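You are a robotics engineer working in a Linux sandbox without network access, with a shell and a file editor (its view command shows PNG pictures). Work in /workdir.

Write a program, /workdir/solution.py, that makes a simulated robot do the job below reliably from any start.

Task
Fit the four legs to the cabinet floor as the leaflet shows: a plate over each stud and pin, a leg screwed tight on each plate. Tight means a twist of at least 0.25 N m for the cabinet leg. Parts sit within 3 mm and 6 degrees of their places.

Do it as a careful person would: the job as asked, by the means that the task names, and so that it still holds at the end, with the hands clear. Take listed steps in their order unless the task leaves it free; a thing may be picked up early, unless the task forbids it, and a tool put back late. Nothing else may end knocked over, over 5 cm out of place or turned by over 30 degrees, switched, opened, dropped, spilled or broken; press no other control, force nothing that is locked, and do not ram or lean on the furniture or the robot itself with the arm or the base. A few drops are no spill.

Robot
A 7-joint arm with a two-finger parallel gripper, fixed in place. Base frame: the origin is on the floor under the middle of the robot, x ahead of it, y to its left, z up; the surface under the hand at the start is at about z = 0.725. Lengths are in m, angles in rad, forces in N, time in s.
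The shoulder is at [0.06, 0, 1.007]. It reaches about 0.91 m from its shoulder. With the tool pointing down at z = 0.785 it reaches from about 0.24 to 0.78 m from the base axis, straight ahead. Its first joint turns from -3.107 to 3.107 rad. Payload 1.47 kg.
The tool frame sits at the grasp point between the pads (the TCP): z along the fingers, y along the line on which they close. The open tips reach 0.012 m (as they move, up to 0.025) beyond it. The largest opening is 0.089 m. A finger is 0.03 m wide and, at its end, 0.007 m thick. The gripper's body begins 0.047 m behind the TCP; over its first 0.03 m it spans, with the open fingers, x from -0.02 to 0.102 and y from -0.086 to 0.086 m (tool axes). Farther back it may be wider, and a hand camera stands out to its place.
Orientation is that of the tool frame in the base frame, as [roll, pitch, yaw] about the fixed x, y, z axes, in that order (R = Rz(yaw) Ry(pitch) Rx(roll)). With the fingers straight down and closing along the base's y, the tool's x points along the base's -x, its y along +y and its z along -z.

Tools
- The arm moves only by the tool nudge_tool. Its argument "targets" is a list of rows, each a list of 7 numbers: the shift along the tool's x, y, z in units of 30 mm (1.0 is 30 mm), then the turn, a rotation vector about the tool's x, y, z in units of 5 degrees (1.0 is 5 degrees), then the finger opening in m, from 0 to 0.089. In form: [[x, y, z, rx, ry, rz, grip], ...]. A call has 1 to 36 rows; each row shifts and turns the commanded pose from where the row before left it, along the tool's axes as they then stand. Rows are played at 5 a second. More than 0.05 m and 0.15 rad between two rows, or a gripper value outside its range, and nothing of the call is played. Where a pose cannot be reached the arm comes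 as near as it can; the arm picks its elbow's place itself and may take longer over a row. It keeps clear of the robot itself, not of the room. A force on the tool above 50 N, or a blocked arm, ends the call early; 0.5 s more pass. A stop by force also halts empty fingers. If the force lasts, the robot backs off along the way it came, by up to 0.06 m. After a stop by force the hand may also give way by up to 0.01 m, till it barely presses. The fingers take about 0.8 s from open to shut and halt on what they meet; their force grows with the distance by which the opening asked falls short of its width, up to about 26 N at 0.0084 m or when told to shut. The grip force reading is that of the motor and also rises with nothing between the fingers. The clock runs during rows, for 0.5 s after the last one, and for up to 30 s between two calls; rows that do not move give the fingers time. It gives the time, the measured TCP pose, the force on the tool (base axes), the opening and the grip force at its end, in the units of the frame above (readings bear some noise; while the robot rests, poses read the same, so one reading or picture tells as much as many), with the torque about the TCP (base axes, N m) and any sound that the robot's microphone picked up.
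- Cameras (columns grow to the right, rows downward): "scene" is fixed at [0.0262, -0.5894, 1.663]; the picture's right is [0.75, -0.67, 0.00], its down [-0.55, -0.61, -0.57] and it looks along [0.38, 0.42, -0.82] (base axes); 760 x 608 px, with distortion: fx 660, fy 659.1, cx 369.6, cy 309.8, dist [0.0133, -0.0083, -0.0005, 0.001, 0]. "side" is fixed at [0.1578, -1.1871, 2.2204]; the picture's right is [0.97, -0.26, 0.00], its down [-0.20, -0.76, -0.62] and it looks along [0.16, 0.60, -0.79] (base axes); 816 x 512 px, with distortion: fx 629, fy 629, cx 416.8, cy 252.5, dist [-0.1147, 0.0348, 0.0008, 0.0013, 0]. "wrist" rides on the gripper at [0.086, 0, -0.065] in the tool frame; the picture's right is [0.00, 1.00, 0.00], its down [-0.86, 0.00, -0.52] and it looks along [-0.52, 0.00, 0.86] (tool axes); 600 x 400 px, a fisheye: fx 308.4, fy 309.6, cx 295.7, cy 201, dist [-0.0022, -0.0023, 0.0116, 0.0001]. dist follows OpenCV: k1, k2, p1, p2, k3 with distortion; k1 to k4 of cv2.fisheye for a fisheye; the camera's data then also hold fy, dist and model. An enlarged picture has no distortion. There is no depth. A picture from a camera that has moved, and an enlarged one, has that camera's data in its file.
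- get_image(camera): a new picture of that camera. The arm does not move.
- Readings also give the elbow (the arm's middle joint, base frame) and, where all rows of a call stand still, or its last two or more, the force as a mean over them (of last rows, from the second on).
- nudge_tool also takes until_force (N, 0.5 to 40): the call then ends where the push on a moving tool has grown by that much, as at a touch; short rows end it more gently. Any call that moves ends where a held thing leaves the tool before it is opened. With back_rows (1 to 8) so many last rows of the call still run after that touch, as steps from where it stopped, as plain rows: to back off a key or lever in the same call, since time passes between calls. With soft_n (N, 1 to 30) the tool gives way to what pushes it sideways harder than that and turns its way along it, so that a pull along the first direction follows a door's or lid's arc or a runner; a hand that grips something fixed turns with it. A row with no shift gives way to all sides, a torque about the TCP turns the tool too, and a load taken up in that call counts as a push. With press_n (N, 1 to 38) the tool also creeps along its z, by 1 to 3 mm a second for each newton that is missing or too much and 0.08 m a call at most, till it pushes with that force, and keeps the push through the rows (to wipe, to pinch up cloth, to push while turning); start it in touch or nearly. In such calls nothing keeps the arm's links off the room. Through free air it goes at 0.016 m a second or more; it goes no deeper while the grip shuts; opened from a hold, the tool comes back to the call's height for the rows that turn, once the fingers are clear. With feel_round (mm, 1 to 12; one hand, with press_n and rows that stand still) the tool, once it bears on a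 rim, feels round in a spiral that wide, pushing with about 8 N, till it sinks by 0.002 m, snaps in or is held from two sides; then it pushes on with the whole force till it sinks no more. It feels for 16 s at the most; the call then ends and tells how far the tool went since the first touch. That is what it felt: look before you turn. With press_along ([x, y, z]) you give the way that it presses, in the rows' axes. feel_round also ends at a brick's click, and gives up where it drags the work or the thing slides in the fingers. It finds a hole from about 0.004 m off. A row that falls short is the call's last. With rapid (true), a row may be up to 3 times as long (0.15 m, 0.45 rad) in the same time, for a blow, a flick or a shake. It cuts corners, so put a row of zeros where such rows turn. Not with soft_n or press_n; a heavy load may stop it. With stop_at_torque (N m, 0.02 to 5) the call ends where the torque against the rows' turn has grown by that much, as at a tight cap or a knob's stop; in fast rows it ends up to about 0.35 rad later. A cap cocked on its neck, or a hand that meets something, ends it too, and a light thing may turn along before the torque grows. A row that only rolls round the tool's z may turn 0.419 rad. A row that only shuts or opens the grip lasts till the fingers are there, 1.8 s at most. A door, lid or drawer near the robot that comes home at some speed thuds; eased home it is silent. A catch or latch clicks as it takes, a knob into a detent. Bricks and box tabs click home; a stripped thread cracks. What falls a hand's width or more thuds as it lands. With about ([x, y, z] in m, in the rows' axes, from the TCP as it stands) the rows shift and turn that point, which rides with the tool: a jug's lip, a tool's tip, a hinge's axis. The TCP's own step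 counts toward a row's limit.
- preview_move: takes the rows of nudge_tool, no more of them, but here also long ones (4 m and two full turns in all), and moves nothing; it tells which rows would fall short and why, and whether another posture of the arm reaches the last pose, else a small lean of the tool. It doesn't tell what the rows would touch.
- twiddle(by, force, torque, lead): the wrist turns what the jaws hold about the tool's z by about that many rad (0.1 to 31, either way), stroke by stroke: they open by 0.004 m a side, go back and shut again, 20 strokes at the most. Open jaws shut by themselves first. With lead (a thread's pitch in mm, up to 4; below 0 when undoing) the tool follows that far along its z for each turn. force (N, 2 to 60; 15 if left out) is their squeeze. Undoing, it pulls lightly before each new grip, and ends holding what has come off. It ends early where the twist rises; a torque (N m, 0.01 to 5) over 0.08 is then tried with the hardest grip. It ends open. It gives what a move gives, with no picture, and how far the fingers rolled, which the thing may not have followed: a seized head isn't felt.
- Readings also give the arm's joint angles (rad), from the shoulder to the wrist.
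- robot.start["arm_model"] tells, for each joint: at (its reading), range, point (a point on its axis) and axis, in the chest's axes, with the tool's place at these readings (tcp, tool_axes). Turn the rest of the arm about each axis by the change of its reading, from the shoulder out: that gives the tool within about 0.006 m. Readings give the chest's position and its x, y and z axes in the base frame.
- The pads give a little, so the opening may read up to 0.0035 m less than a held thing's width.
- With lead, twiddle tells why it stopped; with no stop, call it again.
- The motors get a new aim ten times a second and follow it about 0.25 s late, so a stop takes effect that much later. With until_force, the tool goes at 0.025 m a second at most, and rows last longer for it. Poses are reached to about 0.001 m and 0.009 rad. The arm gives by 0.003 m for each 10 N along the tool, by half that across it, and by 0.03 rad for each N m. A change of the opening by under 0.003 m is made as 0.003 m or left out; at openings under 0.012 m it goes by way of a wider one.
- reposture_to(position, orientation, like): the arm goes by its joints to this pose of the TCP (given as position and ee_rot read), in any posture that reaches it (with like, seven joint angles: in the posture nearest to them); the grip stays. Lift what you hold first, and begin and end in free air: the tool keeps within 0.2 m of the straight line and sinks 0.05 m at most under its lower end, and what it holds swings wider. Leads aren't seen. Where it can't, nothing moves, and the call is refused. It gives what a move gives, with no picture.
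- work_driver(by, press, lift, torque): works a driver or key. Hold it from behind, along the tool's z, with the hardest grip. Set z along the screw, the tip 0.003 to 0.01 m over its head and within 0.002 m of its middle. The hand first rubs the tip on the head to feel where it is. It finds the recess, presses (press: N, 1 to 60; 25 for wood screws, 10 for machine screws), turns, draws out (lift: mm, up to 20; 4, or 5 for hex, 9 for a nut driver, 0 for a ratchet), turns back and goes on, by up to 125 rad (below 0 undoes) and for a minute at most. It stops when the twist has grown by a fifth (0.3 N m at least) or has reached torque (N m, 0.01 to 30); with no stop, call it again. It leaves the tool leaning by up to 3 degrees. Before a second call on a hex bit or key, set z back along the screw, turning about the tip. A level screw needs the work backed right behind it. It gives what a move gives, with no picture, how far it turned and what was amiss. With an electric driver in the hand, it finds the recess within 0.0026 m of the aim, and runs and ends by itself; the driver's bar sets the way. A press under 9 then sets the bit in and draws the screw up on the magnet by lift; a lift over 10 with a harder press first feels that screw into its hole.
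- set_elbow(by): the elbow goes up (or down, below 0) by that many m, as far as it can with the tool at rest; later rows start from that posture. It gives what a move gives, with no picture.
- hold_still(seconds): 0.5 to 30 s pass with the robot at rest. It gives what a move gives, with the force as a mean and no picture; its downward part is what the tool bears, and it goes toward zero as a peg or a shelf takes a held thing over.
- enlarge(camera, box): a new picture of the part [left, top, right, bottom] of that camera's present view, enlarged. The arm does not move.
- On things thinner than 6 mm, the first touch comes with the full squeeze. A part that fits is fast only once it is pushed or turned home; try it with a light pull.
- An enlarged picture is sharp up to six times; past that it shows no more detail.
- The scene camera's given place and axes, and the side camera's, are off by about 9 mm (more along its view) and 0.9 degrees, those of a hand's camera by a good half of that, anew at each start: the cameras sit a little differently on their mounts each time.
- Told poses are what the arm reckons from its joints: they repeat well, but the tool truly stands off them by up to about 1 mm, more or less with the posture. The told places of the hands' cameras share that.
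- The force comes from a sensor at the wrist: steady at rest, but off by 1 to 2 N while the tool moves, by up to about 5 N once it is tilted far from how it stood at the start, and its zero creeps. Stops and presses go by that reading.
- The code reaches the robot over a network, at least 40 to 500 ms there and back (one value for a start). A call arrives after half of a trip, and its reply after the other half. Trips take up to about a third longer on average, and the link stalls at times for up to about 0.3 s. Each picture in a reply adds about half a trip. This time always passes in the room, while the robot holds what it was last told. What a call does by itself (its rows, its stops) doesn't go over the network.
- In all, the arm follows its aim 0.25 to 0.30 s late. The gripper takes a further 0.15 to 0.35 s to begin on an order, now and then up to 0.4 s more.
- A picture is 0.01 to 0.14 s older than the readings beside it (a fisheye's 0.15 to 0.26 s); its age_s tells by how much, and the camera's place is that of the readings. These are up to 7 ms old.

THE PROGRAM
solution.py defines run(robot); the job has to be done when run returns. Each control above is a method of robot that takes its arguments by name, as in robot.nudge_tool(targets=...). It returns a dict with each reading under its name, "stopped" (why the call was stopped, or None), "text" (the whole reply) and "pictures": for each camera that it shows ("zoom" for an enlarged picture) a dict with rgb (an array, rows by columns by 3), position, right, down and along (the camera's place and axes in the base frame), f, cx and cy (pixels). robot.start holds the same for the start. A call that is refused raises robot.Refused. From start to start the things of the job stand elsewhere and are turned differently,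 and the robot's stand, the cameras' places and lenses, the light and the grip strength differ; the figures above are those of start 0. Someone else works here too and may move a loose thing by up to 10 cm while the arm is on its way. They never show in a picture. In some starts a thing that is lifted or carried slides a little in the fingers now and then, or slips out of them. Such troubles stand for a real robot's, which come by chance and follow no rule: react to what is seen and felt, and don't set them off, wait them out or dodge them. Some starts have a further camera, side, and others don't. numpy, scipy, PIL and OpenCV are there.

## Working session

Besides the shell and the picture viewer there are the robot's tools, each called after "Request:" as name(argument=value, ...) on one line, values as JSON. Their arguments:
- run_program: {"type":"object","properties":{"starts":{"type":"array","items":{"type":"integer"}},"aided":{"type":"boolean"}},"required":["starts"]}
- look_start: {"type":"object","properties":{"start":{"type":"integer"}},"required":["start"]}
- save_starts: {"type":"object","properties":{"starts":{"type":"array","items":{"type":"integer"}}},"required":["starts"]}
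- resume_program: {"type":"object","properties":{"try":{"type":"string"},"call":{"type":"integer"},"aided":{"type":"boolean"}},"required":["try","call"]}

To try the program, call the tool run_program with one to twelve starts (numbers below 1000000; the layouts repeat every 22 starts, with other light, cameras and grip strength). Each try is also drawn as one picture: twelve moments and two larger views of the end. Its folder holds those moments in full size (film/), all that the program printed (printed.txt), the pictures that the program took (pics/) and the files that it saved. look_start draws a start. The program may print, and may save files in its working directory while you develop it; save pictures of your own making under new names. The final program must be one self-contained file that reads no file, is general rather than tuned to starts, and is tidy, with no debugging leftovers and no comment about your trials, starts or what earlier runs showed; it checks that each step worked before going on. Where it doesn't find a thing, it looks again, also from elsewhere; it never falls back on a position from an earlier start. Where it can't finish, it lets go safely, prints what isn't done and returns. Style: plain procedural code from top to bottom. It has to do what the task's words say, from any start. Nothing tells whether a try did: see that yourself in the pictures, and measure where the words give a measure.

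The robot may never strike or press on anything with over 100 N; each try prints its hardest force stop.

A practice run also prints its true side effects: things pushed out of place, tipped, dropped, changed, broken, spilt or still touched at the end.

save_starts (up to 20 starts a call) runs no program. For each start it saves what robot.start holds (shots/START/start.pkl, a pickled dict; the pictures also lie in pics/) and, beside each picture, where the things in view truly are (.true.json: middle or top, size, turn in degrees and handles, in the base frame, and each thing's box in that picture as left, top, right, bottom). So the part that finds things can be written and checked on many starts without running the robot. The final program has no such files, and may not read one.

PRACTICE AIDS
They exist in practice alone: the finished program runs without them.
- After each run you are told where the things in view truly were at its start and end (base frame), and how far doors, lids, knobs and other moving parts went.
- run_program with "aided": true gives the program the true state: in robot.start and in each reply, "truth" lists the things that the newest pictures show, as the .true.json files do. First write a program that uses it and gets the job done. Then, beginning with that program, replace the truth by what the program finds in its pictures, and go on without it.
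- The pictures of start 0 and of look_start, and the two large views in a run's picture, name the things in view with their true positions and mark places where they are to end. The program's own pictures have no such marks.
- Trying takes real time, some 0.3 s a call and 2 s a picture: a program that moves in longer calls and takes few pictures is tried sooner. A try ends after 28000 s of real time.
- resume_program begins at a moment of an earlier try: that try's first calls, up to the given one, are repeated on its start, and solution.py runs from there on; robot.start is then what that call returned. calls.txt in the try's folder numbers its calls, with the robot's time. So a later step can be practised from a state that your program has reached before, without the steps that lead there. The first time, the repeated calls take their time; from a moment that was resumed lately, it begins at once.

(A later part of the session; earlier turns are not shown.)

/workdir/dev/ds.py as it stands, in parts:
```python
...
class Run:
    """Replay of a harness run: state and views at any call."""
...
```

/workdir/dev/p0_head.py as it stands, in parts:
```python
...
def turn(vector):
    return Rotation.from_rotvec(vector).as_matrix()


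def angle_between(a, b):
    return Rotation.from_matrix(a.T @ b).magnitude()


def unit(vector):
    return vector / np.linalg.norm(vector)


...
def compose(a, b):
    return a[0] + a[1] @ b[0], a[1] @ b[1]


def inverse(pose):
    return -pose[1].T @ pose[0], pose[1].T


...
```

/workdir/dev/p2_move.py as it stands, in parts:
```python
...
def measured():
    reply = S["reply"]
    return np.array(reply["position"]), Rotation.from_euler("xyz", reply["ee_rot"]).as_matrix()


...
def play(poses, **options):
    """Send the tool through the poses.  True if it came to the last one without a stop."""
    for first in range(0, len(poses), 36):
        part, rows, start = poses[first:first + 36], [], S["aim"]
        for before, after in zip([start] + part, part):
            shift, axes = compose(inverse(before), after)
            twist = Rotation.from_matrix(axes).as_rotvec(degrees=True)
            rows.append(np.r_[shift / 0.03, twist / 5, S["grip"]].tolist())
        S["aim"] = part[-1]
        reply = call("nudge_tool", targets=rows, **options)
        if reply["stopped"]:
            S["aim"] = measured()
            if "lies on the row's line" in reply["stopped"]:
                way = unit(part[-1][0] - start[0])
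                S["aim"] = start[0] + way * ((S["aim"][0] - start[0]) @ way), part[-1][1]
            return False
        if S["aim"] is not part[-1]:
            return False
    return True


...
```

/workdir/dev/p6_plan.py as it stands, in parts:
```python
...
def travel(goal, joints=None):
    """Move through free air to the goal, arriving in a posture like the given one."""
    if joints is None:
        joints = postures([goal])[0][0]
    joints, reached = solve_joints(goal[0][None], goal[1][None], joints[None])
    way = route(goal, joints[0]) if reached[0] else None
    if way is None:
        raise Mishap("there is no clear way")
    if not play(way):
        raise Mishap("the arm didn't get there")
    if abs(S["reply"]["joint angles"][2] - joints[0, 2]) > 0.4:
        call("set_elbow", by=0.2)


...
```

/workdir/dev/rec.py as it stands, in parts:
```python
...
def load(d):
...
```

```bash
cd /workdir; sed -n "/#77 /,/#92 /p" runs/008_start3/notes.txt | cut -c1-260; cat > /tmp/d.py <<'E'
import sys,re; sys.path.insert(0,'/workdir/dev')
from ds import *
np.set_printoptions(precision=1)
for s in [0,1,3,6,8,9]:
    R=Run(f'008_start{s}'); S['reply']=R.L[0][2]; aim=measured(); dev=[]
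    for i,(n,kw,r,t) in enumerate(R.L):
        if not i or 'position' not in r: continue
        S['reply']=r
        if n=='nudge_tool':
            for row in kw['targets']: aim=compose(aim,(np.array(row[:3])*0.03,turn(np.radians(np.array(row[3:6])*5))))
        m=measured(); d=np.linalg.norm(m[0]-aim[0]); a=angle_between(m[1],aim[1])
        if r['stopped'] or n=='twiddle' or 'out of reach' in r['text']: aim=m; continue
        if d>0.003 or a>0.02:
            print(s,i,n,len(kw.get('targets',[])),(m[0]-aim[0])*1000,f'{a:.3f}',np.round(kw['targets'][-1],1) if 'targets' in kw else ''); aim=m
E
python /tmp/d.py
```

```text
  #77 nudge_t target=1 t=136.6 p=[0.584, -0.1973, 0.8174] F=[0.0, -0.1, -0.3] o=0.0736 q=[-0.5, 0.5, 0.2, 1.9, -0.1, 0.8, -2.0]   (1s)
  #78 enlarge box=[168, 106, 433, 371] (1s)
[78 213s] is_seated True 0.75 cpu0.1
[78 213s] PRINT plate 2 of 4 is fitted
[78 213s] next_move plate [701.7 253.9 731. ] ax[-98.4  17.7  -0. ] s0.72 -> station 0 [388.8 157.3 743. ] costs 0.9 2.1 w0.054 o0.068 z[   0.   -0. -100.] cpu0.2
[78 213s] > take
  #79 nudge_t target=31 t=143.5 p=[0.7125, 0.2366, 0.9585] F=[-0.3, 0.1, -0.7] o=0.0677 q=[0.3, 1.1, 0.1, 0.3, -0.1, 1.7, 0.7]  ['out of reach, approached as far as the arm can: row 28 (row 28: the arm is stretched; short by 0.015 m and 0.07 rad)'] (7s)
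[79 221s] PRINT the arm didn't get there; looking again
[79 221s] > get_clear
  #80 nudge_t target=1 t=144.3 p=[0.7125, 0.2365, 0.9584] F=[0.1, 0.0, -0.4] o=0.0677 q=[0.3, 1.1, 0.1, 0.3, -0.1, 1.7, 0.7]   (1s)
  #81 nudge_t target=2 t=146.0 p=[0.7125, 0.2365, 0.9584] F=[0.1, 0.0, -0.2] o=0.0888 q=[0.3, 1.1, 0.1, 0.3, -0.1, 1.7, 0.7]   (2s)
  #82 nudge_t target=23 t=151.3 p=[0.3946, 0.3445, 1.0948] F=[0.3, 0.0, -0.8] o=0.0888 q=[0.5, -0.4, 0.2, 2.3, 0.1, 0.7, -0.1]   (5s)
  #83 get_image  (1s)
  #84 nudge_t target=9 t=153.9 p=[0.5231, 0.1285, 1.0952] F=[0.1, 0.1, -0.4] o=0.0888 q=[0.2, -0.4, 0.0, 2.3, 0.0, 0.7, -0.0]   (3s)
  #85 get_image  (1s)
  #86 nudge_t target=9 t=156.8 p=[0.5234, -0.1286, 1.0952] F=[-0.2, 0.3, -0.2] o=0.0888 q=[-0.1, -0.4, -0.2, 2.3, -0.1, 0.7, 0.1]   (2s)
  #87 get_image  (1s)
  #88 nudge_t target=9 t=159.4 p=[0.3947, -0.3452, 1.0957] F=[-0.1, 0.2, 0.1] o=0.0888 q=[-0.4, -0.4, -0.4, 2.3, -0.2, 0.7, 0.2]   (3s)
  #89 get_image  (1s)
[89 247s] survey panel [489. -21. 743.] rv[-0.  0. 98.] leaflet [695.  -52.5 725. ] rv[0.  0.  6.9]
      plate [ 386.3 -399.8  731. ] ax[86.2 50.8 -0. ] s0.74
      plate [702.5 253.3 731. ] ax[-98.5  17.5  -0. ] s0.70
      leg [571.9 399.9 748.8] ax[  5.3 -99.8   3.6] s0.78
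      leg [434.4 415.6 748.8] ax[ -1.5 -99.9   3.6] s0.75
      leg [ 555.8 -500.6  748.8] ax[-62.4  78.1   3.6] s0.72
      leg [ 731.2 -354.5  748.8] ax[ 97.6 -21.4   3.6] s0.72 cpu6.5
[89 247s] next_move plate [702.5 253.3 731. ] ax[-98.5  17.5  -0. ] s0.70 -> station 0 [391.3 157.2 743. ] costs 0.7 2.0 w0.054 o0.068 z[   0.   -0. -100.] cpu0.2
[89 247s] > take
[89 250s] PRINT there is no clear way; looking again
[89 250s] > get_clear
  #90 nudge_t target=1 t=169.8 p=[0.3949, -0.3447, 1.0956] F=[-0.3, 0.0, 0.0] o=0.0677 q=[-0.4, -0.4, -0.4, 2.3, -0.2, 0.7, 0.2]   (7s)
  #91 nudge_t target=2 t=171.4 p=[0.3949, -0.3447, 1.0956] F=[-0.3, 0.1, 0.1] o=0.0888 q=[-0.4, -0.4, -0.4, 2.3, -0.2, 0.7, 0.2]   (1s)
  #92 nudge_t target=23 t=176.8 p=[0.3942, 0.3446, 1.0945] F=[-0.1, 0.2, -0.4] o=0.0888 q=[0.5, -0.4, 0.3, 2.3, 0.2, 0.7, -0.1]   (4s)
0 46 nudge_tool 9 [-3.7 -0.3  0.4] 0.010 [ 0.2  0.9  0.1 -0.3 -0.   0.6  0.1]
0 54 nudge_tool 2 [ 0.4 -1.5 -2.8] 0.007 [ 0.   0.   0.5 -0.   0.   0.   0.1]
0 90 nudge_tool 26 [-3.2  0.1 -0.9] 0.010 [-0.6  0.4 -0.   0.   0.   1.6  0.1]
0 158 nudge_tool 20 [-2.9  0.3 -1.8] 0.007 [ 0.7  0.2  0.6  0.2  0.4 -0.   0.1]
1 177 nudge_tool 11 [ 1.6 -1.6  2.3] 0.004 [ 0.8  0.2  0.4 -0.   0.   0.1  0.1]
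1 208 nudge_tool 11 [ 3.5 -0.4  2.2] 0.008 [ 0.8  0.2  0.4 -0.  -0.   0.2  0.1]
1 212 nudge_tool 19 [2.8 0.9 0.9] 0.008 [ 0.3  0.9  0.2 -0.3  0.   0.5  0.1]
1 269 nudge_tool 19 [-2.4  0.1 -1.9] 0.005 [ 0.5 -0.9 -0.1  0.3  0.3 -1.   0.1]
1 287 nudge_tool 11 [ 2.7 -0.7  2. ] 0.005 [ 0.8  0.2  0.4 -0.   0.   0.1  0.1]
1 331 nudge_tool 19 [ 3.2  0.  -2.3] 0.007 [ 0.5 -0.8 -0.1  0.7 -0.2 -0.6  0.1]
1 359 nudge_tool 9 [ 2.  -1.  -2.2] 0.008 [ 0.2  0.9  0.1 -0.4 -0.   0.6  0.1]
1 420 nudge_tool 19 [-3.2 -0.1 -1.7] 0.008 [ 0.5 -0.8 -0.1  0.4  0.4  0.3  0.1]
6 105 nudge_tool 9 [ 2.1 -0.2 -2.6] 0.010 [ 0.2  0.9  0.1 -0.4  0.   0.6  0.1]
6 111 nudge_tool 2 [ 0.9 -1.  -2.8] 0.006 [ 0.   0.   0.5 -0.  -0.   0.1  0.1]
8 149 nudge_tool 18 [1.9 2.3 0.9] 0.010 [-0.   0.3 -0.4  0.   0.4 -0.5  0.1]
8 155 nudge_tool 9 [ 2.7 -0.3 -2. ] 0.007 [ 0.2  0.9  0.1 -0.4 -0.   0.6  0.1]
8 175 nudge_tool 35 [2.9 0.1 1.5] 0.005 [-0.3 -0.9  0.2 -0.2 -0.1 -0.2  0.1]
8 191 nudge_tool 1 [0.3 0.9 3. ] 0.003 [0. 0. 0. 0. 0. 0. 0.]
8 193 nudge_tool 2 [-0.8 -0.3 -3. ] 0.002 [-0.  -0.  -0.8  0.   0.   0.   0.1]
8 310 nudge_tool 11 [ 3.8 -0.6 -0.6] 0.007 [ 0.8  0.2  0.4 -0.   0.   0.1  0.1]
8 390 nudge_tool 9 [-3.4  0.3 -0.3] 0.003 [ 0.2  0.9  0.1 -0.4 -0.   0.6  0.1]
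8 446 nudge_tool 10 [ 1.2 -0.6 -2.7] 0.006 [ 0.1 -0.   0.1  0.   0.  -0.   0.1]
8 505 nudge_tool 9 [-1.5  2.1  2.6] 0.007 [ 0.2  0.9  0.1 -0.4  0.   0.6  0.1]
8 537 nudge_tool 10 [ 1.1 -1.9  2.1] 0.010 [-0.5  0.2 -0.  -0.2 -0.   0.1  0.1]
8 544 nudge_tool 7 [ 2.6 -0.2  1.6] 0.007 [ 0.2 -0.9  0.1  0.5  0.  -0.8  0.1]
8 550 nudge_tool 19 [ 1.6  0.8 -2.7] 0.009 [ 0.3  0.9  0.2 -0.3  0.   0.5  0.1]
9 29 nudge_tool 34 [ 3.2 -0.   0. ] 0.007 [-0.   0.1 -0.   0.  -0.   1.   0. ]
9 40 nudge_tool 34 [0.5 0.7 3.3] 0.004 [ 0.  0.  0.  0.  0. -0.  0.]
9 45 nudge_tool 18 [ 1.4 -0.9 -3.7] 0.008 [-0.3 -0.9 -0.   0.  -0.   1.3  0.1]
9 48 nudge_tool 36 [-1.2  1.8 -2.5] 0.006 [-0.3 -0.3 -0.   0.1  0.  -1.   0.1]
```

```bash
cd /workdir; cat > /tmp/d.py <<'E'
import sys,re,collections; sys.path.insert(0,'/workdir/dev')
from ds import *
np.set_printoptions(precision=1)
T=collections.Counter(); D=collections.defaultdict(list)
for s in [0,1,3,4,6,8,9]:
    R=Run(f'008_start{s}'); S['reply']=R.L[0][2]; aim=measured(); since='start'; k=0; seq=[]
    for i,(n,kw,r,t) in enumerate(R.L):
        if not i or 'position' not in r: continue
        S['reply']=r; a0=aim
        if n=='nudge_tool':
            for row in kw['targets']: aim=compose(aim,(np.array(row[:3])*0.03,turn(np.radians(np.array(row[3:6])*5))))
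        m=measured(); d=np.linalg.norm(m[0]-aim[0]); a=angle_between(m[1],aim[1])
        for l in r['text'].split('\n'):
            if l.startswith(('stopped','out of')): T[n+' '+re.sub(r'[\d.]+','N',l)]+=1
        if r['stopped'] or n=='twiddle' or 'out of reach' in r['text']:
            if "row's line" in (r['stopped'] or ''):
                w=unit(aim[0]-a0[0]); aim=a0[0]+w*((m[0]-a0[0])@w),aim[1]; since='line'
            elif n=='set_elbow': since+='+e' if not since.endswith('e') else ''; continue
            else: aim=m; since=n
            seq.append('|'+since); continue
        D[since].append(np.r_[(m[0]-aim[0])*1000,a*1000]); seq.append(f'{d*1000:.0f}')
    if s in(0,8): print(' '.join(seq))
for k,v in T.items(): print(v,k)
for k,v in D.items(): v=np.array(v); print(k,len(v),v.mean(0),v.std(0),np.linalg.norm(v[:,:3],axis=1).max(),v[:,3].max())
E
python /tmp/d.py
```

```text
1 1 2 1 0 1 1 1 1 1 1 1 2 2 1 2 3 3 3 3 3 |line 2 2 2 2 2 2 2 1 3 3 2 2 2 2 3 2 3 2 2 |line 2 2 2 2 3 2 2 3 2 2 2 2 2 3 |line 3 2 3 2 3 2 2 2 2 2 3 2 2 |line 2 2 2 2 2 2 2 3 2 2 3 2 |line 2 1 2 3 2 2 2 2 3 2 2 2 2 1 1 1 2 2 1 1 2 1 2 2 |line 2 1 2 3 2 4 3 3 3 4 3 3 |line 3 3 2 2 3 3 3 3 3 3 3 2 3 2 3 3 |line |twiddle |twiddle |twiddle 0 1 0 1 1 1 1 1 1 1 1 1 |line 1 1 0 1 0 1 1 1 1 1 1 2 2 2 |line 2 2 2 2 3 2 2 2 3 2 2 1 2 2 1 2 1 2 2 2 |line 2 2 2 2 3 3 2 2 2 2 2 2 2 2 3 2 3 3 3 3 |line 3 2 3 3 4 4 4 3 2 2 2 2 2 2 2 3 3 3 2 2 |line 2 2 2 2 4 3 3 1 2 3 2 3 3 2 2 2 2 2 3 2 2 2 |line |twiddle |twiddle |twiddle 0 1 1 1 2 2 2 2 2 3 3 2 3 |line 3 3 3 2 3 2 3 4 3 3 3 |line 3 3 3 3 3 3 3 3 2 2 2 2 2 |line |twiddle |twiddle |twiddle 0 0 1 2 2 2 2 2 3 2 2 2 |line 1 2 2 2 2 2 2 2 2 2 1 2 2 2 2 2 |line |twiddle |twiddle |twiddle 0 0 1 0 0
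1 1 1 1 1 1 1 1 1 1 1 1 1 1 1 1 1 1 1 1 1 2 1 1 2 2 2 2 2 2 1 2 2 3 2 2 2 1 1 1 3 2 1 1 1 2 1 2 2 1 2 1 1 1 1 1 1 0 1 1 2 1 1 |line 1 1 1 1 1 1 0 0 1 1 1 1 |line 1 1 1 1 1 1 1 1 1 1 2 1 1 2 1 1 |line 1 2 2 3 3 3 3 3 2 2 1 2 2 3 4 3 3 3 4 4 4 3 3 4 3 4 4 3 3 3 3 3 4 3 2 2 2 2 2 2 2 2 2 2 |line 2 3 3 2 2 3 2 3 2 2 3 3 3 2 |line 2 3 2 2 3 3 3 2 2 2 3 3 3 3 3 3 3 3 4 4 4 4 4 3 4 |line 4 3 3 3 3 4 3 3 3 2 3 3 2 3 |line 2 2 3 2 3 2 2 1 2 1 2 2 3 3 3 2 2 1 1 1 1 2 1 2 1 |line 1 2 2 2 1 1 1 1 2 1 2 2 2 2 |line 1 2 2 2 2 2 2 2 2 2 1 2 2 2 2 3 4 3 3 2 3 3 2 2 2 2 2 2 2 2 2 3 2 2 2 |line 1 1 1 1 3 2 2 2 2 2 2 2 1 2 2 2 3 3 4 3 3 4 4 4 3 |line 3 2 2 2 3 3 3 3 2 2 2 |line 2 1 1 1 1 2 2 2 2 2 2 1 1 |line |line 1 1 1 2 |line 1 2 2 2 2 1 2 3 2 2 1 1 1 1 1 2 2 2 2 1 1 2 2 1 2 1 1 2 1 3 3 3 1 1 1 3 3 2 2 1 0 1 1 3 3 3 1 1 2 2 2 1 1 1 1 1 1 2 1 1
148 set_elbow out of reach, approached as far as the arm can: row N
145 nudge_tool stopped in row N: the force on the tool changed by as much as was asked; the commanded pose now lies on the row's line, as far along as the tool got
24 twiddle stopped: the twist at the wrist rose to the torque asked for
1 nudge_tool out of reach, approached as far as the arm can: row N (row N: the arm is stretched; short by N m and N rad)
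1 nudge_tool stopped in row N: the held thing left the tool; the commanded pose is now the measured one
start 45 [ 0.1 -0.3 -0.   4.5] [0.6 0.5 0.5 1.5] 1.6512036230261278 7.472487331299799
start+e 196 [-0.2 -0.3  0.4  4.9] [0.7 0.6 1.  2. ] 3.48387788996741 11.677620487317794
line 1931 [-1.1  0.4 -0.1  8.9] [2.9 1.4 1.2 6.2] 15.531262654152018 27.106496169695657
twiddle 139 [-0.5  0.1  0.1  3.4] [1.1 0.6 0.6 2.3] 3.6532750922471178 9.575245127827491
nudge_tool 62 [ 0.5 -0.1 -0.2  4.9] [0.6 0.4 0.7 1.8] 2.089675074624105 9.124389656679348
nudge_tool+e 14 [-0.  -0.6  0.2  4.5] [0.3 0.4 0.3 1.8] 1.505470641721689 7.620021877599286
```

```bash
cd /workdir; cat > /tmp/d.py <<'E'
import sys,re,collections; sys.path.insert(0,'/workdir/dev')
from ds import *
np.set_printoptions(precision=2)
def tool_of(p):
    axes = Rotation.from_matrix(np.c_[p["right"], p["down"], p["along"]]).as_matrix()
    return compose((np.array(p['position']),axes), inverse((CAMERA_PLACE, CAMERA_AXES)))
L=load('runs/009_start0')
for i,(n,kw,r,t) in enumerate(L):
    if 'position' in r: S['reply']=r
    if i and r['pictures']:
        T=tool_of(list(r['pictures'].values())[0]); m=measured(); print(i,L[i-1][0],(m[0]-T[0])*1000,Rotation.from_matrix(m[1]@T[1].T).as_rotvec()*1000)
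D=collections.defaultdict(list)
for s in 0,4,8:
  L=load(f'runs/008_start{s}')
  for i,(n,kw,r,t) in enumerate(L):
    if 'position' in r: S['reply']=r
    if i and r['pictures'] and L[i-1][0]=='nudge_tool':
        T=tool_of(list(r['pictures'].values())[0]); m=measured(); row=np.abs(L[i-1][1]['targets'][-1][:6]).max()
        D[s,'still' if row<0.01 else 'slow' if row<0.4 else 'fast'].append(np.r_[(m[0]-T[0])*1000,Rotation.from_matrix(m[1]@T[1].T).as_rotvec()*1000])
for k,v in sorted(D.items()): print(k,len(v),np.mean(v,0),np.std(v,0))
E
python /tmp/d.py
```

```text
1 start [-0.17 -0.05  0.19] [-2.26  2.68  0.93]
3 nudge_tool [-0.17 -0.04  0.19] [-2.17  2.6   0.89]
5 hold_still [-0.17 -0.04  0.19] [-2.17  2.6   0.89]
7 nudge_tool [-0.13 -0.04 -0.15] [-1.55  2.02  0.55]
9 nudge_tool [-0.25  0.15 -0.11] [-2.25  2.69  1.19]
11 nudge_tool [-0.28  0.05 -0.1 ] [-2.35  2.12  1.62]
13 nudge_tool [-0.08  0.14  0.1 ] [-2.39  2.43  0.61]
(0, 'fast') 75 [-0.42  0.44  0.18  0.65  3.04  0.56] [0.38 0.45 0.34 2.03 1.63 1.35]
(0, 'still') 4 [-0.18  0.48  0.08  0.02  2.5   0.59] [0.11 0.38 0.13 2.17 0.44 0.76]
(4, 'fast') 205 [-0.13 -0.21  0.16  0.75  2.85  0.14] [0.34 0.45 0.29 1.96 1.26 0.88]
(4, 'slow') 45 [-0.04 -0.22  0.19  0.88  2.14  0.11] [0.25 0.39 0.23 2.02 0.95 0.61]
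(4, 'still') 4 [ 0.19 -0.15  0.35  1.35  1.57  0.03] [0.18 0.5  0.19 2.16 0.71 0.43]
(8, 'fast') 135 [-0.17  0.14  0.02 -2.31  0.21  0.72] [0.35 0.43 0.33 1.79 1.24 1.  ]
(8, 'still') 4 [ 0.17  0.16  0.21 -1.56 -1.39  0.62] [0.12 0.28 0.23 2.08 0.89 0.54]
```

```bash
cd /workdir; ls; ls dev; wc -l dev/p[0-9]_*.py; cat dev/p0_head.py dev/p1_*.py dev/p2_*.py
```

```text
dev
mont.py
pics
runs
shots
show.sh
solution.py
start0
view
__pycache__
basic.py
cal0.py
ds.py
harness.py
p0_head.py
p1_kin.py
p2_move.py
p3_cam.py
p4_see.py
p5_find.py
p6_plan.py
p7_task.py
pick.py
rec.py
sheet.py
t_cal.py
t_dbg.py
t_hand.py
t_kin.py
t_plan.py
t_st.py
t_top.py
x0.pkl
  105 dev/p0_head.py
   68 dev/p1_kin.py
   59 dev/p2_move.py
   53 dev/p3_cam.py
  224 dev/p4_see.py
  178 dev/p5_find.py
  296 dev/p6_plan.py
  401 dev/p7_task.py
 1384 total
"""Fit the four plates, then the four legs, to the cabinet floor.

Everything is found with the hand camera.  A pose is a pair (position, axes), the axes being the
columns of a rotation matrix.  A plate's frame lies at the foot of its stud hole with x toward the
pin hole; a leg's frame lies at the mouth of its bore with z toward the foot.
"""
import itertools

import cv2
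import numpy as np
from scipy.optimize import least_squares, minimize
from scipy.spatial.transform import Rotation

X, Y, UP = np.eye(3)
DOWN = np.diag([1.0, -1.0, -1.0])

# The parts, in metres and newton metres.
KINDS = ("plate", "leg")
TABLE_HEIGHT = 0.725
PANEL = np.array([0.48, 0.23, 0.018])
STUD_PLACES = [(0.19, 0.072), (0.19, -0.072), (-0.19, -0.072), (-0.19, 0.072)]
STUD_HEIGHT = 0.027
PIN_OFFSET = 0.036
PLATE_THICKNESS = 0.012
LEG_LENGTH = 0.1
THREAD_LENGTH = 0.006
THREAD_PITCH_MM = 1.5
TORQUE = 0.4
LEAFLET = np.array([0.42, 0.297])
LEAFLET_LEAN = 0.48
WALL_BEHIND_LEAFLET = 0.23

# The hand.
WIDE_OPEN = 0.089
FINGER_THICKNESS = (0, 0.03, 0.055, 0.08), (0.007, 0.014, 0.03, 0.042)
CAMERA_PLACE = np.array([0.086, 0.0, -0.065])
CAMERA_AXES = Rotation.from_euler("zy", [np.pi / 2, -0.5455]).as_matrix()

# What is known of the robot and the room while the program runs.
S = {}


class Mishap(Exception):
    """A step didn't work out; the robot has to get clear and look again."""


# ---------------------------------------------------------------- geometry

def turn(vector):
    return Rotation.from_rotvec(vector).as_matrix()


def angle_between(a, b):
    return Rotation.from_matrix(a.T @ b).magnitude()


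def unit(vector):
    return vector / np.linalg.norm(vector)


def unit_rows(vectors):
    return vectors / np.maximum(np.linalg.norm(vectors, axis=-1, keepdims=True), 1e-12)


def heading(angle):
    return np.array([np.cos(angle), np.sin(angle), 0.0])


def bearing(vector):
    return np.arctan2(vector[1], vector[0])


def gap(a, b):
    """Distance between two points as seen from above."""
    return np.hypot(a[0] - b[0], a[1] - b[1])


def compose(a, b):
    return a[0] + a[1] @ b[0], a[1] @ b[1]


def inverse(pose):
    return -pose[1].T @ pose[0], pose[1].T


def shifted(pose, by):
    return pose[0] + by, pose[1]


def to_world(pose, points):
    return pose[0] + points @ pose[1].T


def to_local(pose, points):
    return (points - pose[0]) @ pose[1]


def grid(*axes):
    return np.array(list(itertools.product(*axes)), float)


def ring(radius, z, count=40, x=0.0):
    a = np.arange(count) * 2 * np.pi / count
    return np.c_[x + radius * np.cos(a), radius * np.sin(a), np.full(count, z)]


# ---------------------------------------------------------------- the arm's kinematics

def forward(joints):
    """For rows of joint angles: the TCP, the tool's axes, and each joint's place and axis."""
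    model = S["arm"]
    axes = np.tile(np.eye(3), (len(joints), 1, 1))
    origin = np.tile(S["chest"], (len(joints), 1))
    places, hinges = [], []
    for i, (point, axis) in enumerate(zip(model["point"], model["axis"])):
        places.append(origin + axes @ point)
        hinges.append(axes @ axis)
        axes = axes @ turn(np.outer(joints[:, i] - model["at"][i], axis))
        origin = places[-1] - axes @ point
    return (origin + axes @ model["tcp"], axes @ model["tool_axes"].T,
            np.stack(places, 1), np.stack(hinges, 1))


def solve_joints(positions, axes, joints):
    """Joint angles for many tool poses, from the given guesses, and which of them got there."""
    low, high = S["arm"]["range"].T + np.array([[0.1], [-0.1]])
    low[3], high[3] = 0.55, 2.85
    joints = np.clip(joints, low, high)
    weight = np.tile([1, 1, 0.15, 1, 1, 1, 1.0], (len(joints), 1))
    for _ in range(40):
        tcp, tool, places, hinges = forward(joints)
        twist = Rotation.from_matrix(axes @ tool.transpose(0, 2, 1)).as_rotvec()
        error = np.c_[positions - tcp, 0.3 * twist]
        if np.abs(error).max() < 2e-4:
            break
        jacobian = np.concatenate([np.cross(hinges, tcp[:, None] - places), 0.3 * hinges], 2)
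        weighted = jacobian * weight[..., None]
        gram = jacobian.transpose(0, 2, 1) @ weighted + 1e-4 * np.eye(6)
        step = (weighted @ np.linalg.solve(gram, error[..., None]))[..., 0]
        wanted = joints + step / np.maximum(1, np.abs(step).max(1, keepdims=True) / 0.4)
        joints = np.clip(wanted, low, high)
        weight[joints != wanted] *= 0.3
    return joints, np.abs(error).max(1) < 6e-4


def postures(poses):
    """For each tool pose an easy posture and its strain, which is infinite if out of reach."""
    positions, axes = (np.array(column) for column in zip(*poses))
    wrists = positions - 0.2 * axes[:, :, 2] - S["shoulder"]
    swing = np.arctan2(wrists[:, 1], wrists[:, 0])
    roll = (swing + np.arctan2(-axes[:, 1, 0] - axes[:, 0, 1], axes[:, 0, 0] - axes[:, 1, 1])
            + np.pi) % (2 * np.pi) - np.pi
    guesses = np.tile([0, 0.4, 0, 1.9, 0, 0.9, 0.0], (3, len(poses), 1))
    guesses[:, :, 0] = swing
    guesses[:, :, 6] = roll, roll - 2 * np.pi * np.sign(roll), roll
    guesses[2, :, 5] = -0.4
    joints, reached = solve_joints(np.tile(positions, (3, 1)), np.tile(axes, (3, 1, 1)),
                                   guesses.reshape(-1, 7))
    strain = (np.abs(joints[:, 2]) + 0.3 * joints[:, 4] ** 2 + np.maximum(0, np.abs(joints[:, 6]) - 2.5)
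              + np.maximum(0, 0.4 - np.abs(joints[:, 5])) + 2 * np.maximum(0, 0.95 - joints[:, 3])
              + 3 * np.maximum(0, joints[:, 3] - 2.7))
    reached &= (np.abs(joints[:, 2]) < 1.0) & (np.abs(joints[:, 4]) < np.where(joints[:, 5] > 0.25, 2.1, 0.7))
    strain = np.where(reached, strain, np.inf).reshape(3, -1)
    best, index = strain.argmin(0), np.arange(len(poses))
    return joints.reshape(3, -1, 7)[best, index], strain[best, index]


def read_arm(start):
    S["arm"] = {key: np.array(value, float) for key, value in start["arm_model"].items()}
    S["arm"]["axis"] /= np.linalg.norm(S["arm"]["axis"], axis=1, keepdims=True)
    S["chest"] = np.array(start["chest position"])
    S["shoulder"] = S["chest"] + S["arm"]["point"][0]


# ---------------------------------------------------------------- moving

def measured():
    reply = S["reply"]
    return np.array(reply["position"]), Rotation.from_euler("xyz", reply["ee_rot"]).as_matrix()


def call(control, **arguments):
    """Run a control that gives readings; if the tool isn't where it was sent, count from there."""
    S["reply"] = getattr(S["robot"], control)(**arguments)
    position, axes = measured()
    if np.linalg.norm(position - S["aim"][0]) > 0.003 or angle_between(axes, S["aim"][1]) > 0.02:
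        S["aim"] = position, axes
    if S["held"] and ("left the tool" in (S["reply"]["stopped"] or "")
                      or S["reply"]["opening"] < S["held"]["width"] - 0.025):
        kind, S["held"], S["aim"] = S["held"]["kind"], None, (position, axes)
        raise Mishap(f"a {kind} slipped out of the fingers")
    return S["reply"]


def line(start, end, step):
    """Poses from start (left out) to end, no farther apart than a row may be."""
    twist = Rotation.from_matrix(start[1].T @ end[1]).as_rotvec()
    count = int(max(np.linalg.norm(end[0] - start[0]) / step, np.linalg.norm(twist) / 0.145)) + 1
    return [(start[0] + (end[0] - start[0]) * t, start[1] @ turn(twist * t))
            for t in np.arange(1, count + 1) / count]


def play(poses, **options):
    """Send the tool through the poses.  True if it came to the last one without a stop."""
    for first in range(0, len(poses), 36):
        part, rows, start = poses[first:first + 36], [], S["aim"]
        for before, after in zip([start] + part, part):
            shift, axes = compose(inverse(before), after)
            twist = Rotation.from_matrix(axes).as_rotvec(degrees=True)
            rows.append(np.r_[shift / 0.03, twist / 5, S["grip"]].tolist())
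        S["aim"] = part[-1]
        reply = call("nudge_tool", targets=rows, **options)
        if reply["stopped"]:
            S["aim"] = measured()
            if "lies on the row's line" in reply["stopped"]:
                way = unit(part[-1][0] - start[0])
                S["aim"] = start[0] + way * ((S["aim"][0] - start[0]) @ way), part[-1][1]
            return False
        if S["aim"] is not part[-1]:
            return False
    return True


def move(pose, step=0.03, **options):
    return play(line(S["aim"], pose, step), **options)


def set_grip(opening):
    S["grip"] = float(min(opening, WIDE_OPEN))
    play([S["aim"]] * 2)
    return S["reply"]["opening"]
```

```bash
cd /workdir; cat dev/p3_*.py dev/p4_*.py
```

```text
# ---------------------------------------------------------------- the hand camera

def mounted(view):
    """The view, with the camera put where the calibration says that it sits on the hand."""
    correction = S["mount"][:3], turn(S["mount"][3:])
    return dict(view, eye=compose(view["told"], correction))


def view_of(picture):
    axes = Rotation.from_matrix(np.c_[picture["right"], picture["down"], picture["along"]])
    told = np.array(picture["position"], float), axes.as_matrix()
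    view = dict(picture, told=told, tool=compose(told, inverse((CAMERA_PLACE, CAMERA_AXES))))
    return prepared(mounted(view))


def project(view, points):
    """Pixels at which points of the base frame show."""
    ray = to_local(view["eye"], points)
    if view.get("model") == "fisheye":
        radius = np.hypot(ray[..., :1], ray[..., 1:2]) + 1e-9
        angle = np.arctan2(radius, ray[..., 2:])
        flat = ray[..., :2] / radius * angle * np.polyval([*view["dist"][::-1], 1], angle ** 2)
    else:
        flat = ray[..., :2] / np.maximum(ray[..., 2:], 0.005)
    return flat * (view["f"], view.get("fy", view["f"])) + (view["cx"], view["cy"])


def sample(image, pixels):
    """The image's values at a table of pixels; zero outside it."""
    return cv2.remap(image, np.clip(pixels, -9999, 9999).astype(np.float32), None, cv2.INTER_LINEAR)


def snapshot():
    return view_of(S["robot"].get_image(camera="wrist")["pictures"]["wrist"])


def close_up(point, size):
    """An enlarged picture that shows a stretch of this size round the point."""
    lens = dict(S["robot"].start["pictures"]["wrist"])
    lens = mounted(dict(lens, told=compose(measured(), (CAMERA_PLACE, CAMERA_AXES))))
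    corner = np.array(lens["rgb"].shape[1::-1])
    half = np.clip(lens["f"] * np.arctan(size / 2 / np.linalg.norm(point - lens["eye"][0])), 50, 190)
    middle = np.clip(project(lens, point), half, corner - half)
    box = np.r_[middle - half, middle + half].astype(int).tolist()
    return view_of(S["robot"].enlarge(camera="wrist", box=box)["pictures"]["zoom"])


def looking_at(point, distance, yaw, lean):
    """The tool pose that puts the point in the picture's middle, the tool leaning toward yaw."""
    axes = turn(UP * yaw) @ turn(-Y * lean) @ DOWN
    return point - axes @ (CAMERA_PLACE + distance * CAMERA_AXES[:, 2]), axes


# ---------------------------------------------------------------- shapes

def plate_outline(z):
    points = np.vstack([ring(0.027, z, 24), ring(0.016, z, 16, 0.042)])
    return points[cv2.convexHull(points[:, :2].astype(np.float32), returnPoints=False)[:, 0]]


def lathe(*profile, x=0.0):
    return np.vstack([ring(radius, z, x=x) for z, radius in profile])


def station_solids(floor):
    return [lathe((floor, 0.005), (0.0255, 0.005), (STUD_HEIGHT, 0.0041)),
            lathe((0, 0.004), (0.0097, 0.004), (0.011, 0.0031), x=PIN_OFFSET)]


# A shape is a list of convex solids and a list of rims, which show when seen from above.
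PLATE_SOLID = np.vstack([plate_outline(0), plate_outline(PLATE_THICKNESS)])
PLATE_RIMS = [plate_outline(PLATE_THICKNESS), ring(0.0047, PLATE_THICKNESS, x=PIN_OFFSET)]
SHAPES = {
    "plate": ([PLATE_SOLID], PLATE_RIMS + [ring(0.0054, PLATE_THICKNESS)]),
    "leg": ([lathe((0, 0.0225), (0.0064, 0.0225), (0.0115, 0.0175)),
             lathe((0.0115, 0.0175), (0.059, 0.0175)), lathe((0.059, 0.014), (0.08, 0.014)),
             lathe((0.08, 0.023), (0.082, 0.025), (0.098, 0.025), (0.1, 0.023))], []),
    "station": (station_solids(0), [ring(0.0041, STUD_HEIGHT), ring(0.0031, 0.011, x=PIN_OFFSET)]),
    "stud": (station_solids(PLATE_THICKNESS)[:1], [ring(0.0041, STUD_HEIGHT)]),
    "panel": ([], [grid([-0.5, 0.5], [-0.5, 0.5], [0])[[0, 1, 3, 2]] * PANEL]),
}
MIDDLE = {"plate": np.array([0.0155, 0, 0.006]), "leg": np.array([0, 0, 0.05]),
          "station": np.array([0.01, 0, 0.012]), "stud": np.array([0, 0, 0.02]), "panel": np.zeros(3)}


def middle(kind, pose):
    return to_world(pose, MIDDLE[kind])


def fingertip(opening):
    """How far the fingers reach beyond the TCP."""
    return np.interp(opening, [0.036, 0.054, 0.064, 0.075, 0.089], [0.0247, 0.0223, 0.0204, 0.0175, 0.0122])


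def finger_solids(opening):
    """The fingers and their knuckles in the tool frame."""
    tip, pad = fingertip(opening), opening / 2
    sections = [grid([-0.015, 0.015], [pad, pad + thick], [tip - back])
                for back, thick in zip(*FINGER_THICKNESS)]
    return [np.vstack(pair) * (1, side, 1) for side in (-1, 1) for pair in zip(sections, sections[1:])]


# ---------------------------------------------------------------- fitting outlines to pictures

def hull_of(view, points):
    """The corners of a convex solid that make its outline in the view, in order."""
    rays = points - view["eye"][0]
    ahead = unit(rays.mean(0))
    across = np.linalg.svd(ahead[None])[2][1:]
    flat = rays @ across.T / np.maximum(rays @ ahead, 1e-3)[:, None]
    return points[cv2.convexHull(flat.astype(np.float32), returnPoints=False)[:, 0]]


def along_loop(corners, spacing):
    """Evenly spaced points on a closed line, and its direction at each."""
    loop = np.vstack([corners, corners[:1]])
    run = np.r_[0, np.cumsum(np.linalg.norm(np.diff(loop, axis=0), axis=1))]
    marks = np.arange(spacing / 2, run[-1], spacing)
    side = np.searchsorted(run, marks) - 1
    way = np.diff(loop, axis=0)[side] / np.diff(run)[side, None]
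    return loop[side] + way * (marks - run[side])[:, None], way


def cover(view, solids, grow):
    """Which pixels the solids cover, widened by grow pixels."""
    mask = np.zeros(view["rgb"].shape[:2], np.uint8)
    for solid in solids:
        pixels = project(view, along_loop(hull_of(view, solid), 0.002)[0])
        cv2.fillPoly(mask, [np.clip(pixels, -9999, 9999).round().astype(np.int32)], 1)
    if grow:
        change = cv2.dilate if grow > 0 else cv2.erode
        mask = change(mask, np.ones((2 * abs(grow) + 1,) * 2, np.uint8))
    return mask


def solids_of(kind, pose):
    return [to_world(pose, solid) for solid in SHAPES[kind][0]]


def prepared(view):
    """The view with its brightness and redness, and a mask of what the fingers leave free."""
    smooth = cv2.GaussianBlur(np.float32(view["rgb"]), (0, 0), 0.8 if view.get("model") else 1.5) + 4
    view["shade"], view["tint"] = np.log(smooth.mean(2)), np.log(smooth[..., 0] / smooth[..., 2])
    view["colour"] = np.dstack([smooth.mean(2), smooth[..., 0] - smooth[..., 2]]) / np.percentile(smooth, 70)
    fingers = [to_world(view["tool"], solid) for solid in finger_solids(S["reply"]["opening"])]
    margin = view["f"] * (0.015 if S["mount"].any() else 0.08)
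    view["free"] = 1 - cover(view, fingers, int(margin) + 1)
    view["free"][view["rgb"].max(2) < 1] = 0
    return view


def behind(view, kind, pose):
    """The view with what this thing hides masked out."""
    return dict(view, free=view["free"] & (1 - cover(view, solids_of(kind, pose), int(view["f"] * 0.012) + 1)))


def outline(view, kind, pose):
    """Points of the thing's edges that show in the view, and the edges' normals in the picture."""
    solids, rims = solids_of(kind, pose), SHAPES[kind][1]
    spacing = {"panel": 0.008, "plate": 0.0015, "leg": 0.002}.get(kind, 0.0007)
    pieces = []
    for i, solid in enumerate(solids):
        points, way = along_loop(hull_of(view, solid), spacing)
        rays = unit_rows(points - view["eye"][0])
        shown = np.abs(np.sum(rays * way, 1)) < 0.95
        if len(solids) > 1:
            others = cover(view, solids[:i] + solids[i + 1:], 1)
            shown &= sample(others, project(view, points)[None])[0] == 0
        if kind == "plate":
            shown &= to_local(pose, points)[:, 2] < PLATE_THICKNESS - 1e-4
        pieces.append((points[shown], way[shown]))
    pieces += [along_loop(to_world(pose, rim), spacing) for rim in rims]
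    points, way = (np.vstack(column) for column in zip(*pieces))
    pixels = project(view, points)
    normals = unit_rows(project(view, points + 1e-4 * way) - pixels)[:, ::-1] * (1, -1)
    shown = sample(view["free"], pixels[None])[0] > 0 if len(points) else np.zeros(0, bool)
    return points[shown], normals[shown], shown.mean() if len(points) else 0.0


def edge_profiles(view, pixels, normals, reach):
    """How sharply the colour changes at each step along the normals, from 0 to 1."""
    steps = np.arange(-reach - 1, reach + 2)
    lines = pixels[:, None] + steps[:, None] * normals[:, None]
    along = normals[:, None, ::-1] * (1, -1)
    colour = sum(sample(view["colour"], lines + side * along) for side in (-1.5, 0, 1.5)) / 3
    slope = np.linalg.norm((colour[:, 2:] - colour[:, :-2]) * (1, 2.0), axis=2)
    free = sample(view["free"], lines)
    slope *= free[:, 2:] & free[:, :-2]
    return steps[1:-1], slope ** 2 / (slope ** 2 + 0.05 ** 2), slope


def edge_offsets(view, points, normals, spread):
    """For each outline point the way to the nearest edges in the picture, and their weight."""
    steps, strength, slope = edge_profiles(view, project(view, points), normals, int(2.5 * spread) + 2)
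    before, here, after = slope[:, :-2], slope[:, 1:-1], slope[:, 2:]
    peak = (here > before) & (here >= after)
    place = steps[1:-1] + np.where(peak, (after - before) / (4 * here - 2 * before - 2 * after + 1e-9), 0)
    weight = peak * strength[:, 1:-1] * np.exp(-0.5 * (place / spread) ** 2)
    sharp = weight * np.sqrt(here)
    return (sharp * place).sum(1) / (sharp.sum(1) + 1e-9), weight.max(1)


def nudged(pose, pivot, change):
    """The pose shifted by the first three numbers and turned about the pivot by the others."""
    rotation = turn(change[3:])
    return pivot + rotation @ (pose[0] - pivot) + change[:3], rotation @ pose[1]


def fit(views, kind, pose, leeway, doubt=0.003):
    """Move the pose till its outline lies on the pictures' edges.

    leeway tells how far it may be off along and about the base's axes, doubt how far from the
    edges its outline may start.  Gives the pose and the share of the outline that was found.
    """
    pivot, change, start = middle(kind, pose), np.zeros(6), pose
    leeway = np.maximum(leeway, 1e-6)
    for rough in np.r_[np.geomspace(1, 0.1, 8), 0, 0, 0]:
        normal, right, found, seen = np.diag(leeway ** -2.0), -change / leeway ** 2, [], 0
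        for view in views:
            points, normals, share = outline(view, kind, pose)
            if len(points) < 8:
                continue
            scale = view["f"] / np.linalg.norm(pivot - view["eye"][0])
            finest = max(1.0, 0.0003 * scale)
            spread = max(finest, rough * doubt * scale)
            offsets, weights = edge_offsets(view, points, normals, spread)
            pixels = project(view, points)
            motions = [np.broadcast_to(axis, points.shape) for axis in np.eye(3)]
            motions += [np.cross(axis, points - pivot - change[:3]) for axis in np.eye(3)]
            slopes = np.stack([np.sum((project(view, points + 1e-5 * m) - pixels) * normals, 1) / 1e-5
                               for m in motions], 1)
            weighted = slopes.T * weights / (2 * finest) ** 2
            normal, right = normal + weighted @ slopes, right + weighted @ offsets
            found.append(weights)
            seen += share
        if not found:
            return start, 0.0
        change += np.linalg.solve(normal, right) * (1.5 if rough else 1)
        pose = nudged(start, pivot, change)
    return pose, np.concatenate(found).mean() * min(1, seen / 0.4)


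def slide_to_edges(view, kind, pose, reach):
    """The pose shifted level, by up to reach, to where its outline meets most edges."""
    points, normals, _ = outline(view, kind, pose)
    if len(points) < 8:
        return pose
    slopes = [cv2.Sobel(view["colour"], -1, *order, scale=0.25) * np.float32((1, 2)) for order in ((1, 0), (0, 1))]
    slopes = np.dstack(slopes) * view["free"][..., None]
    span = np.arange(-reach, reach, 0.0004)
    shifts, scores = grid(span, span, [0]), []
    for part in np.array_split(shifts, len(shifts) // 2000 + 1):
        slope = sample(slopes, project(view, points[::2] + part[:, None]))
        across = np.sum((slope[..., :2] * normals[::2, :1] + slope[..., 2:] * normals[::2, 1:]) ** 2, 2)
        scores.append(np.mean(across / (np.sum(slope ** 2, 2) + 0.04 ** 2), 1))
    return shifted(pose, shifts[np.concatenate(scores).argmax()])


def solve_mount(views, poses):
    """Find how the camera sits on the hand from several views of one stud and pin.

    Gives the station's pose and the worst misfit left, in metres.
    """
    marks = np.array([[0, 0, 0.005], [0, 0, STUD_HEIGHT], [PIN_OFFSET, 0, 0.008]])
    seen = [project(view, to_world(pose, marks)) for view, pose in zip(views, poses)]

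    def misfit(values):
        S["mount"] = values[:6]
        points = to_world((values[6:9], turn(UP * values[9])), marks)
        errors = [(project(mounted(view), points) - pixels) * np.linalg.norm(points[0] - view["eye"][0]) / view["f"]
                  for view, pixels in zip(views, seen)]
        priors = np.r_[values[:3] / 0.006, values[3:6] / 0.012, (values[8] - PANEL[2] - TABLE_HEIGHT) / 0.0008]
        return np.r_[np.ravel(errors) / 0.0002, priors]

    best = least_squares(misfit, np.r_[S["mount"], poses[0][0], bearing(poses[0][1][:, 0])], x_scale=0.001).x
    return (best[6:9], turn(UP * best[9])), 0.0002 * np.abs(misfit(best)[:-7]).max()
```

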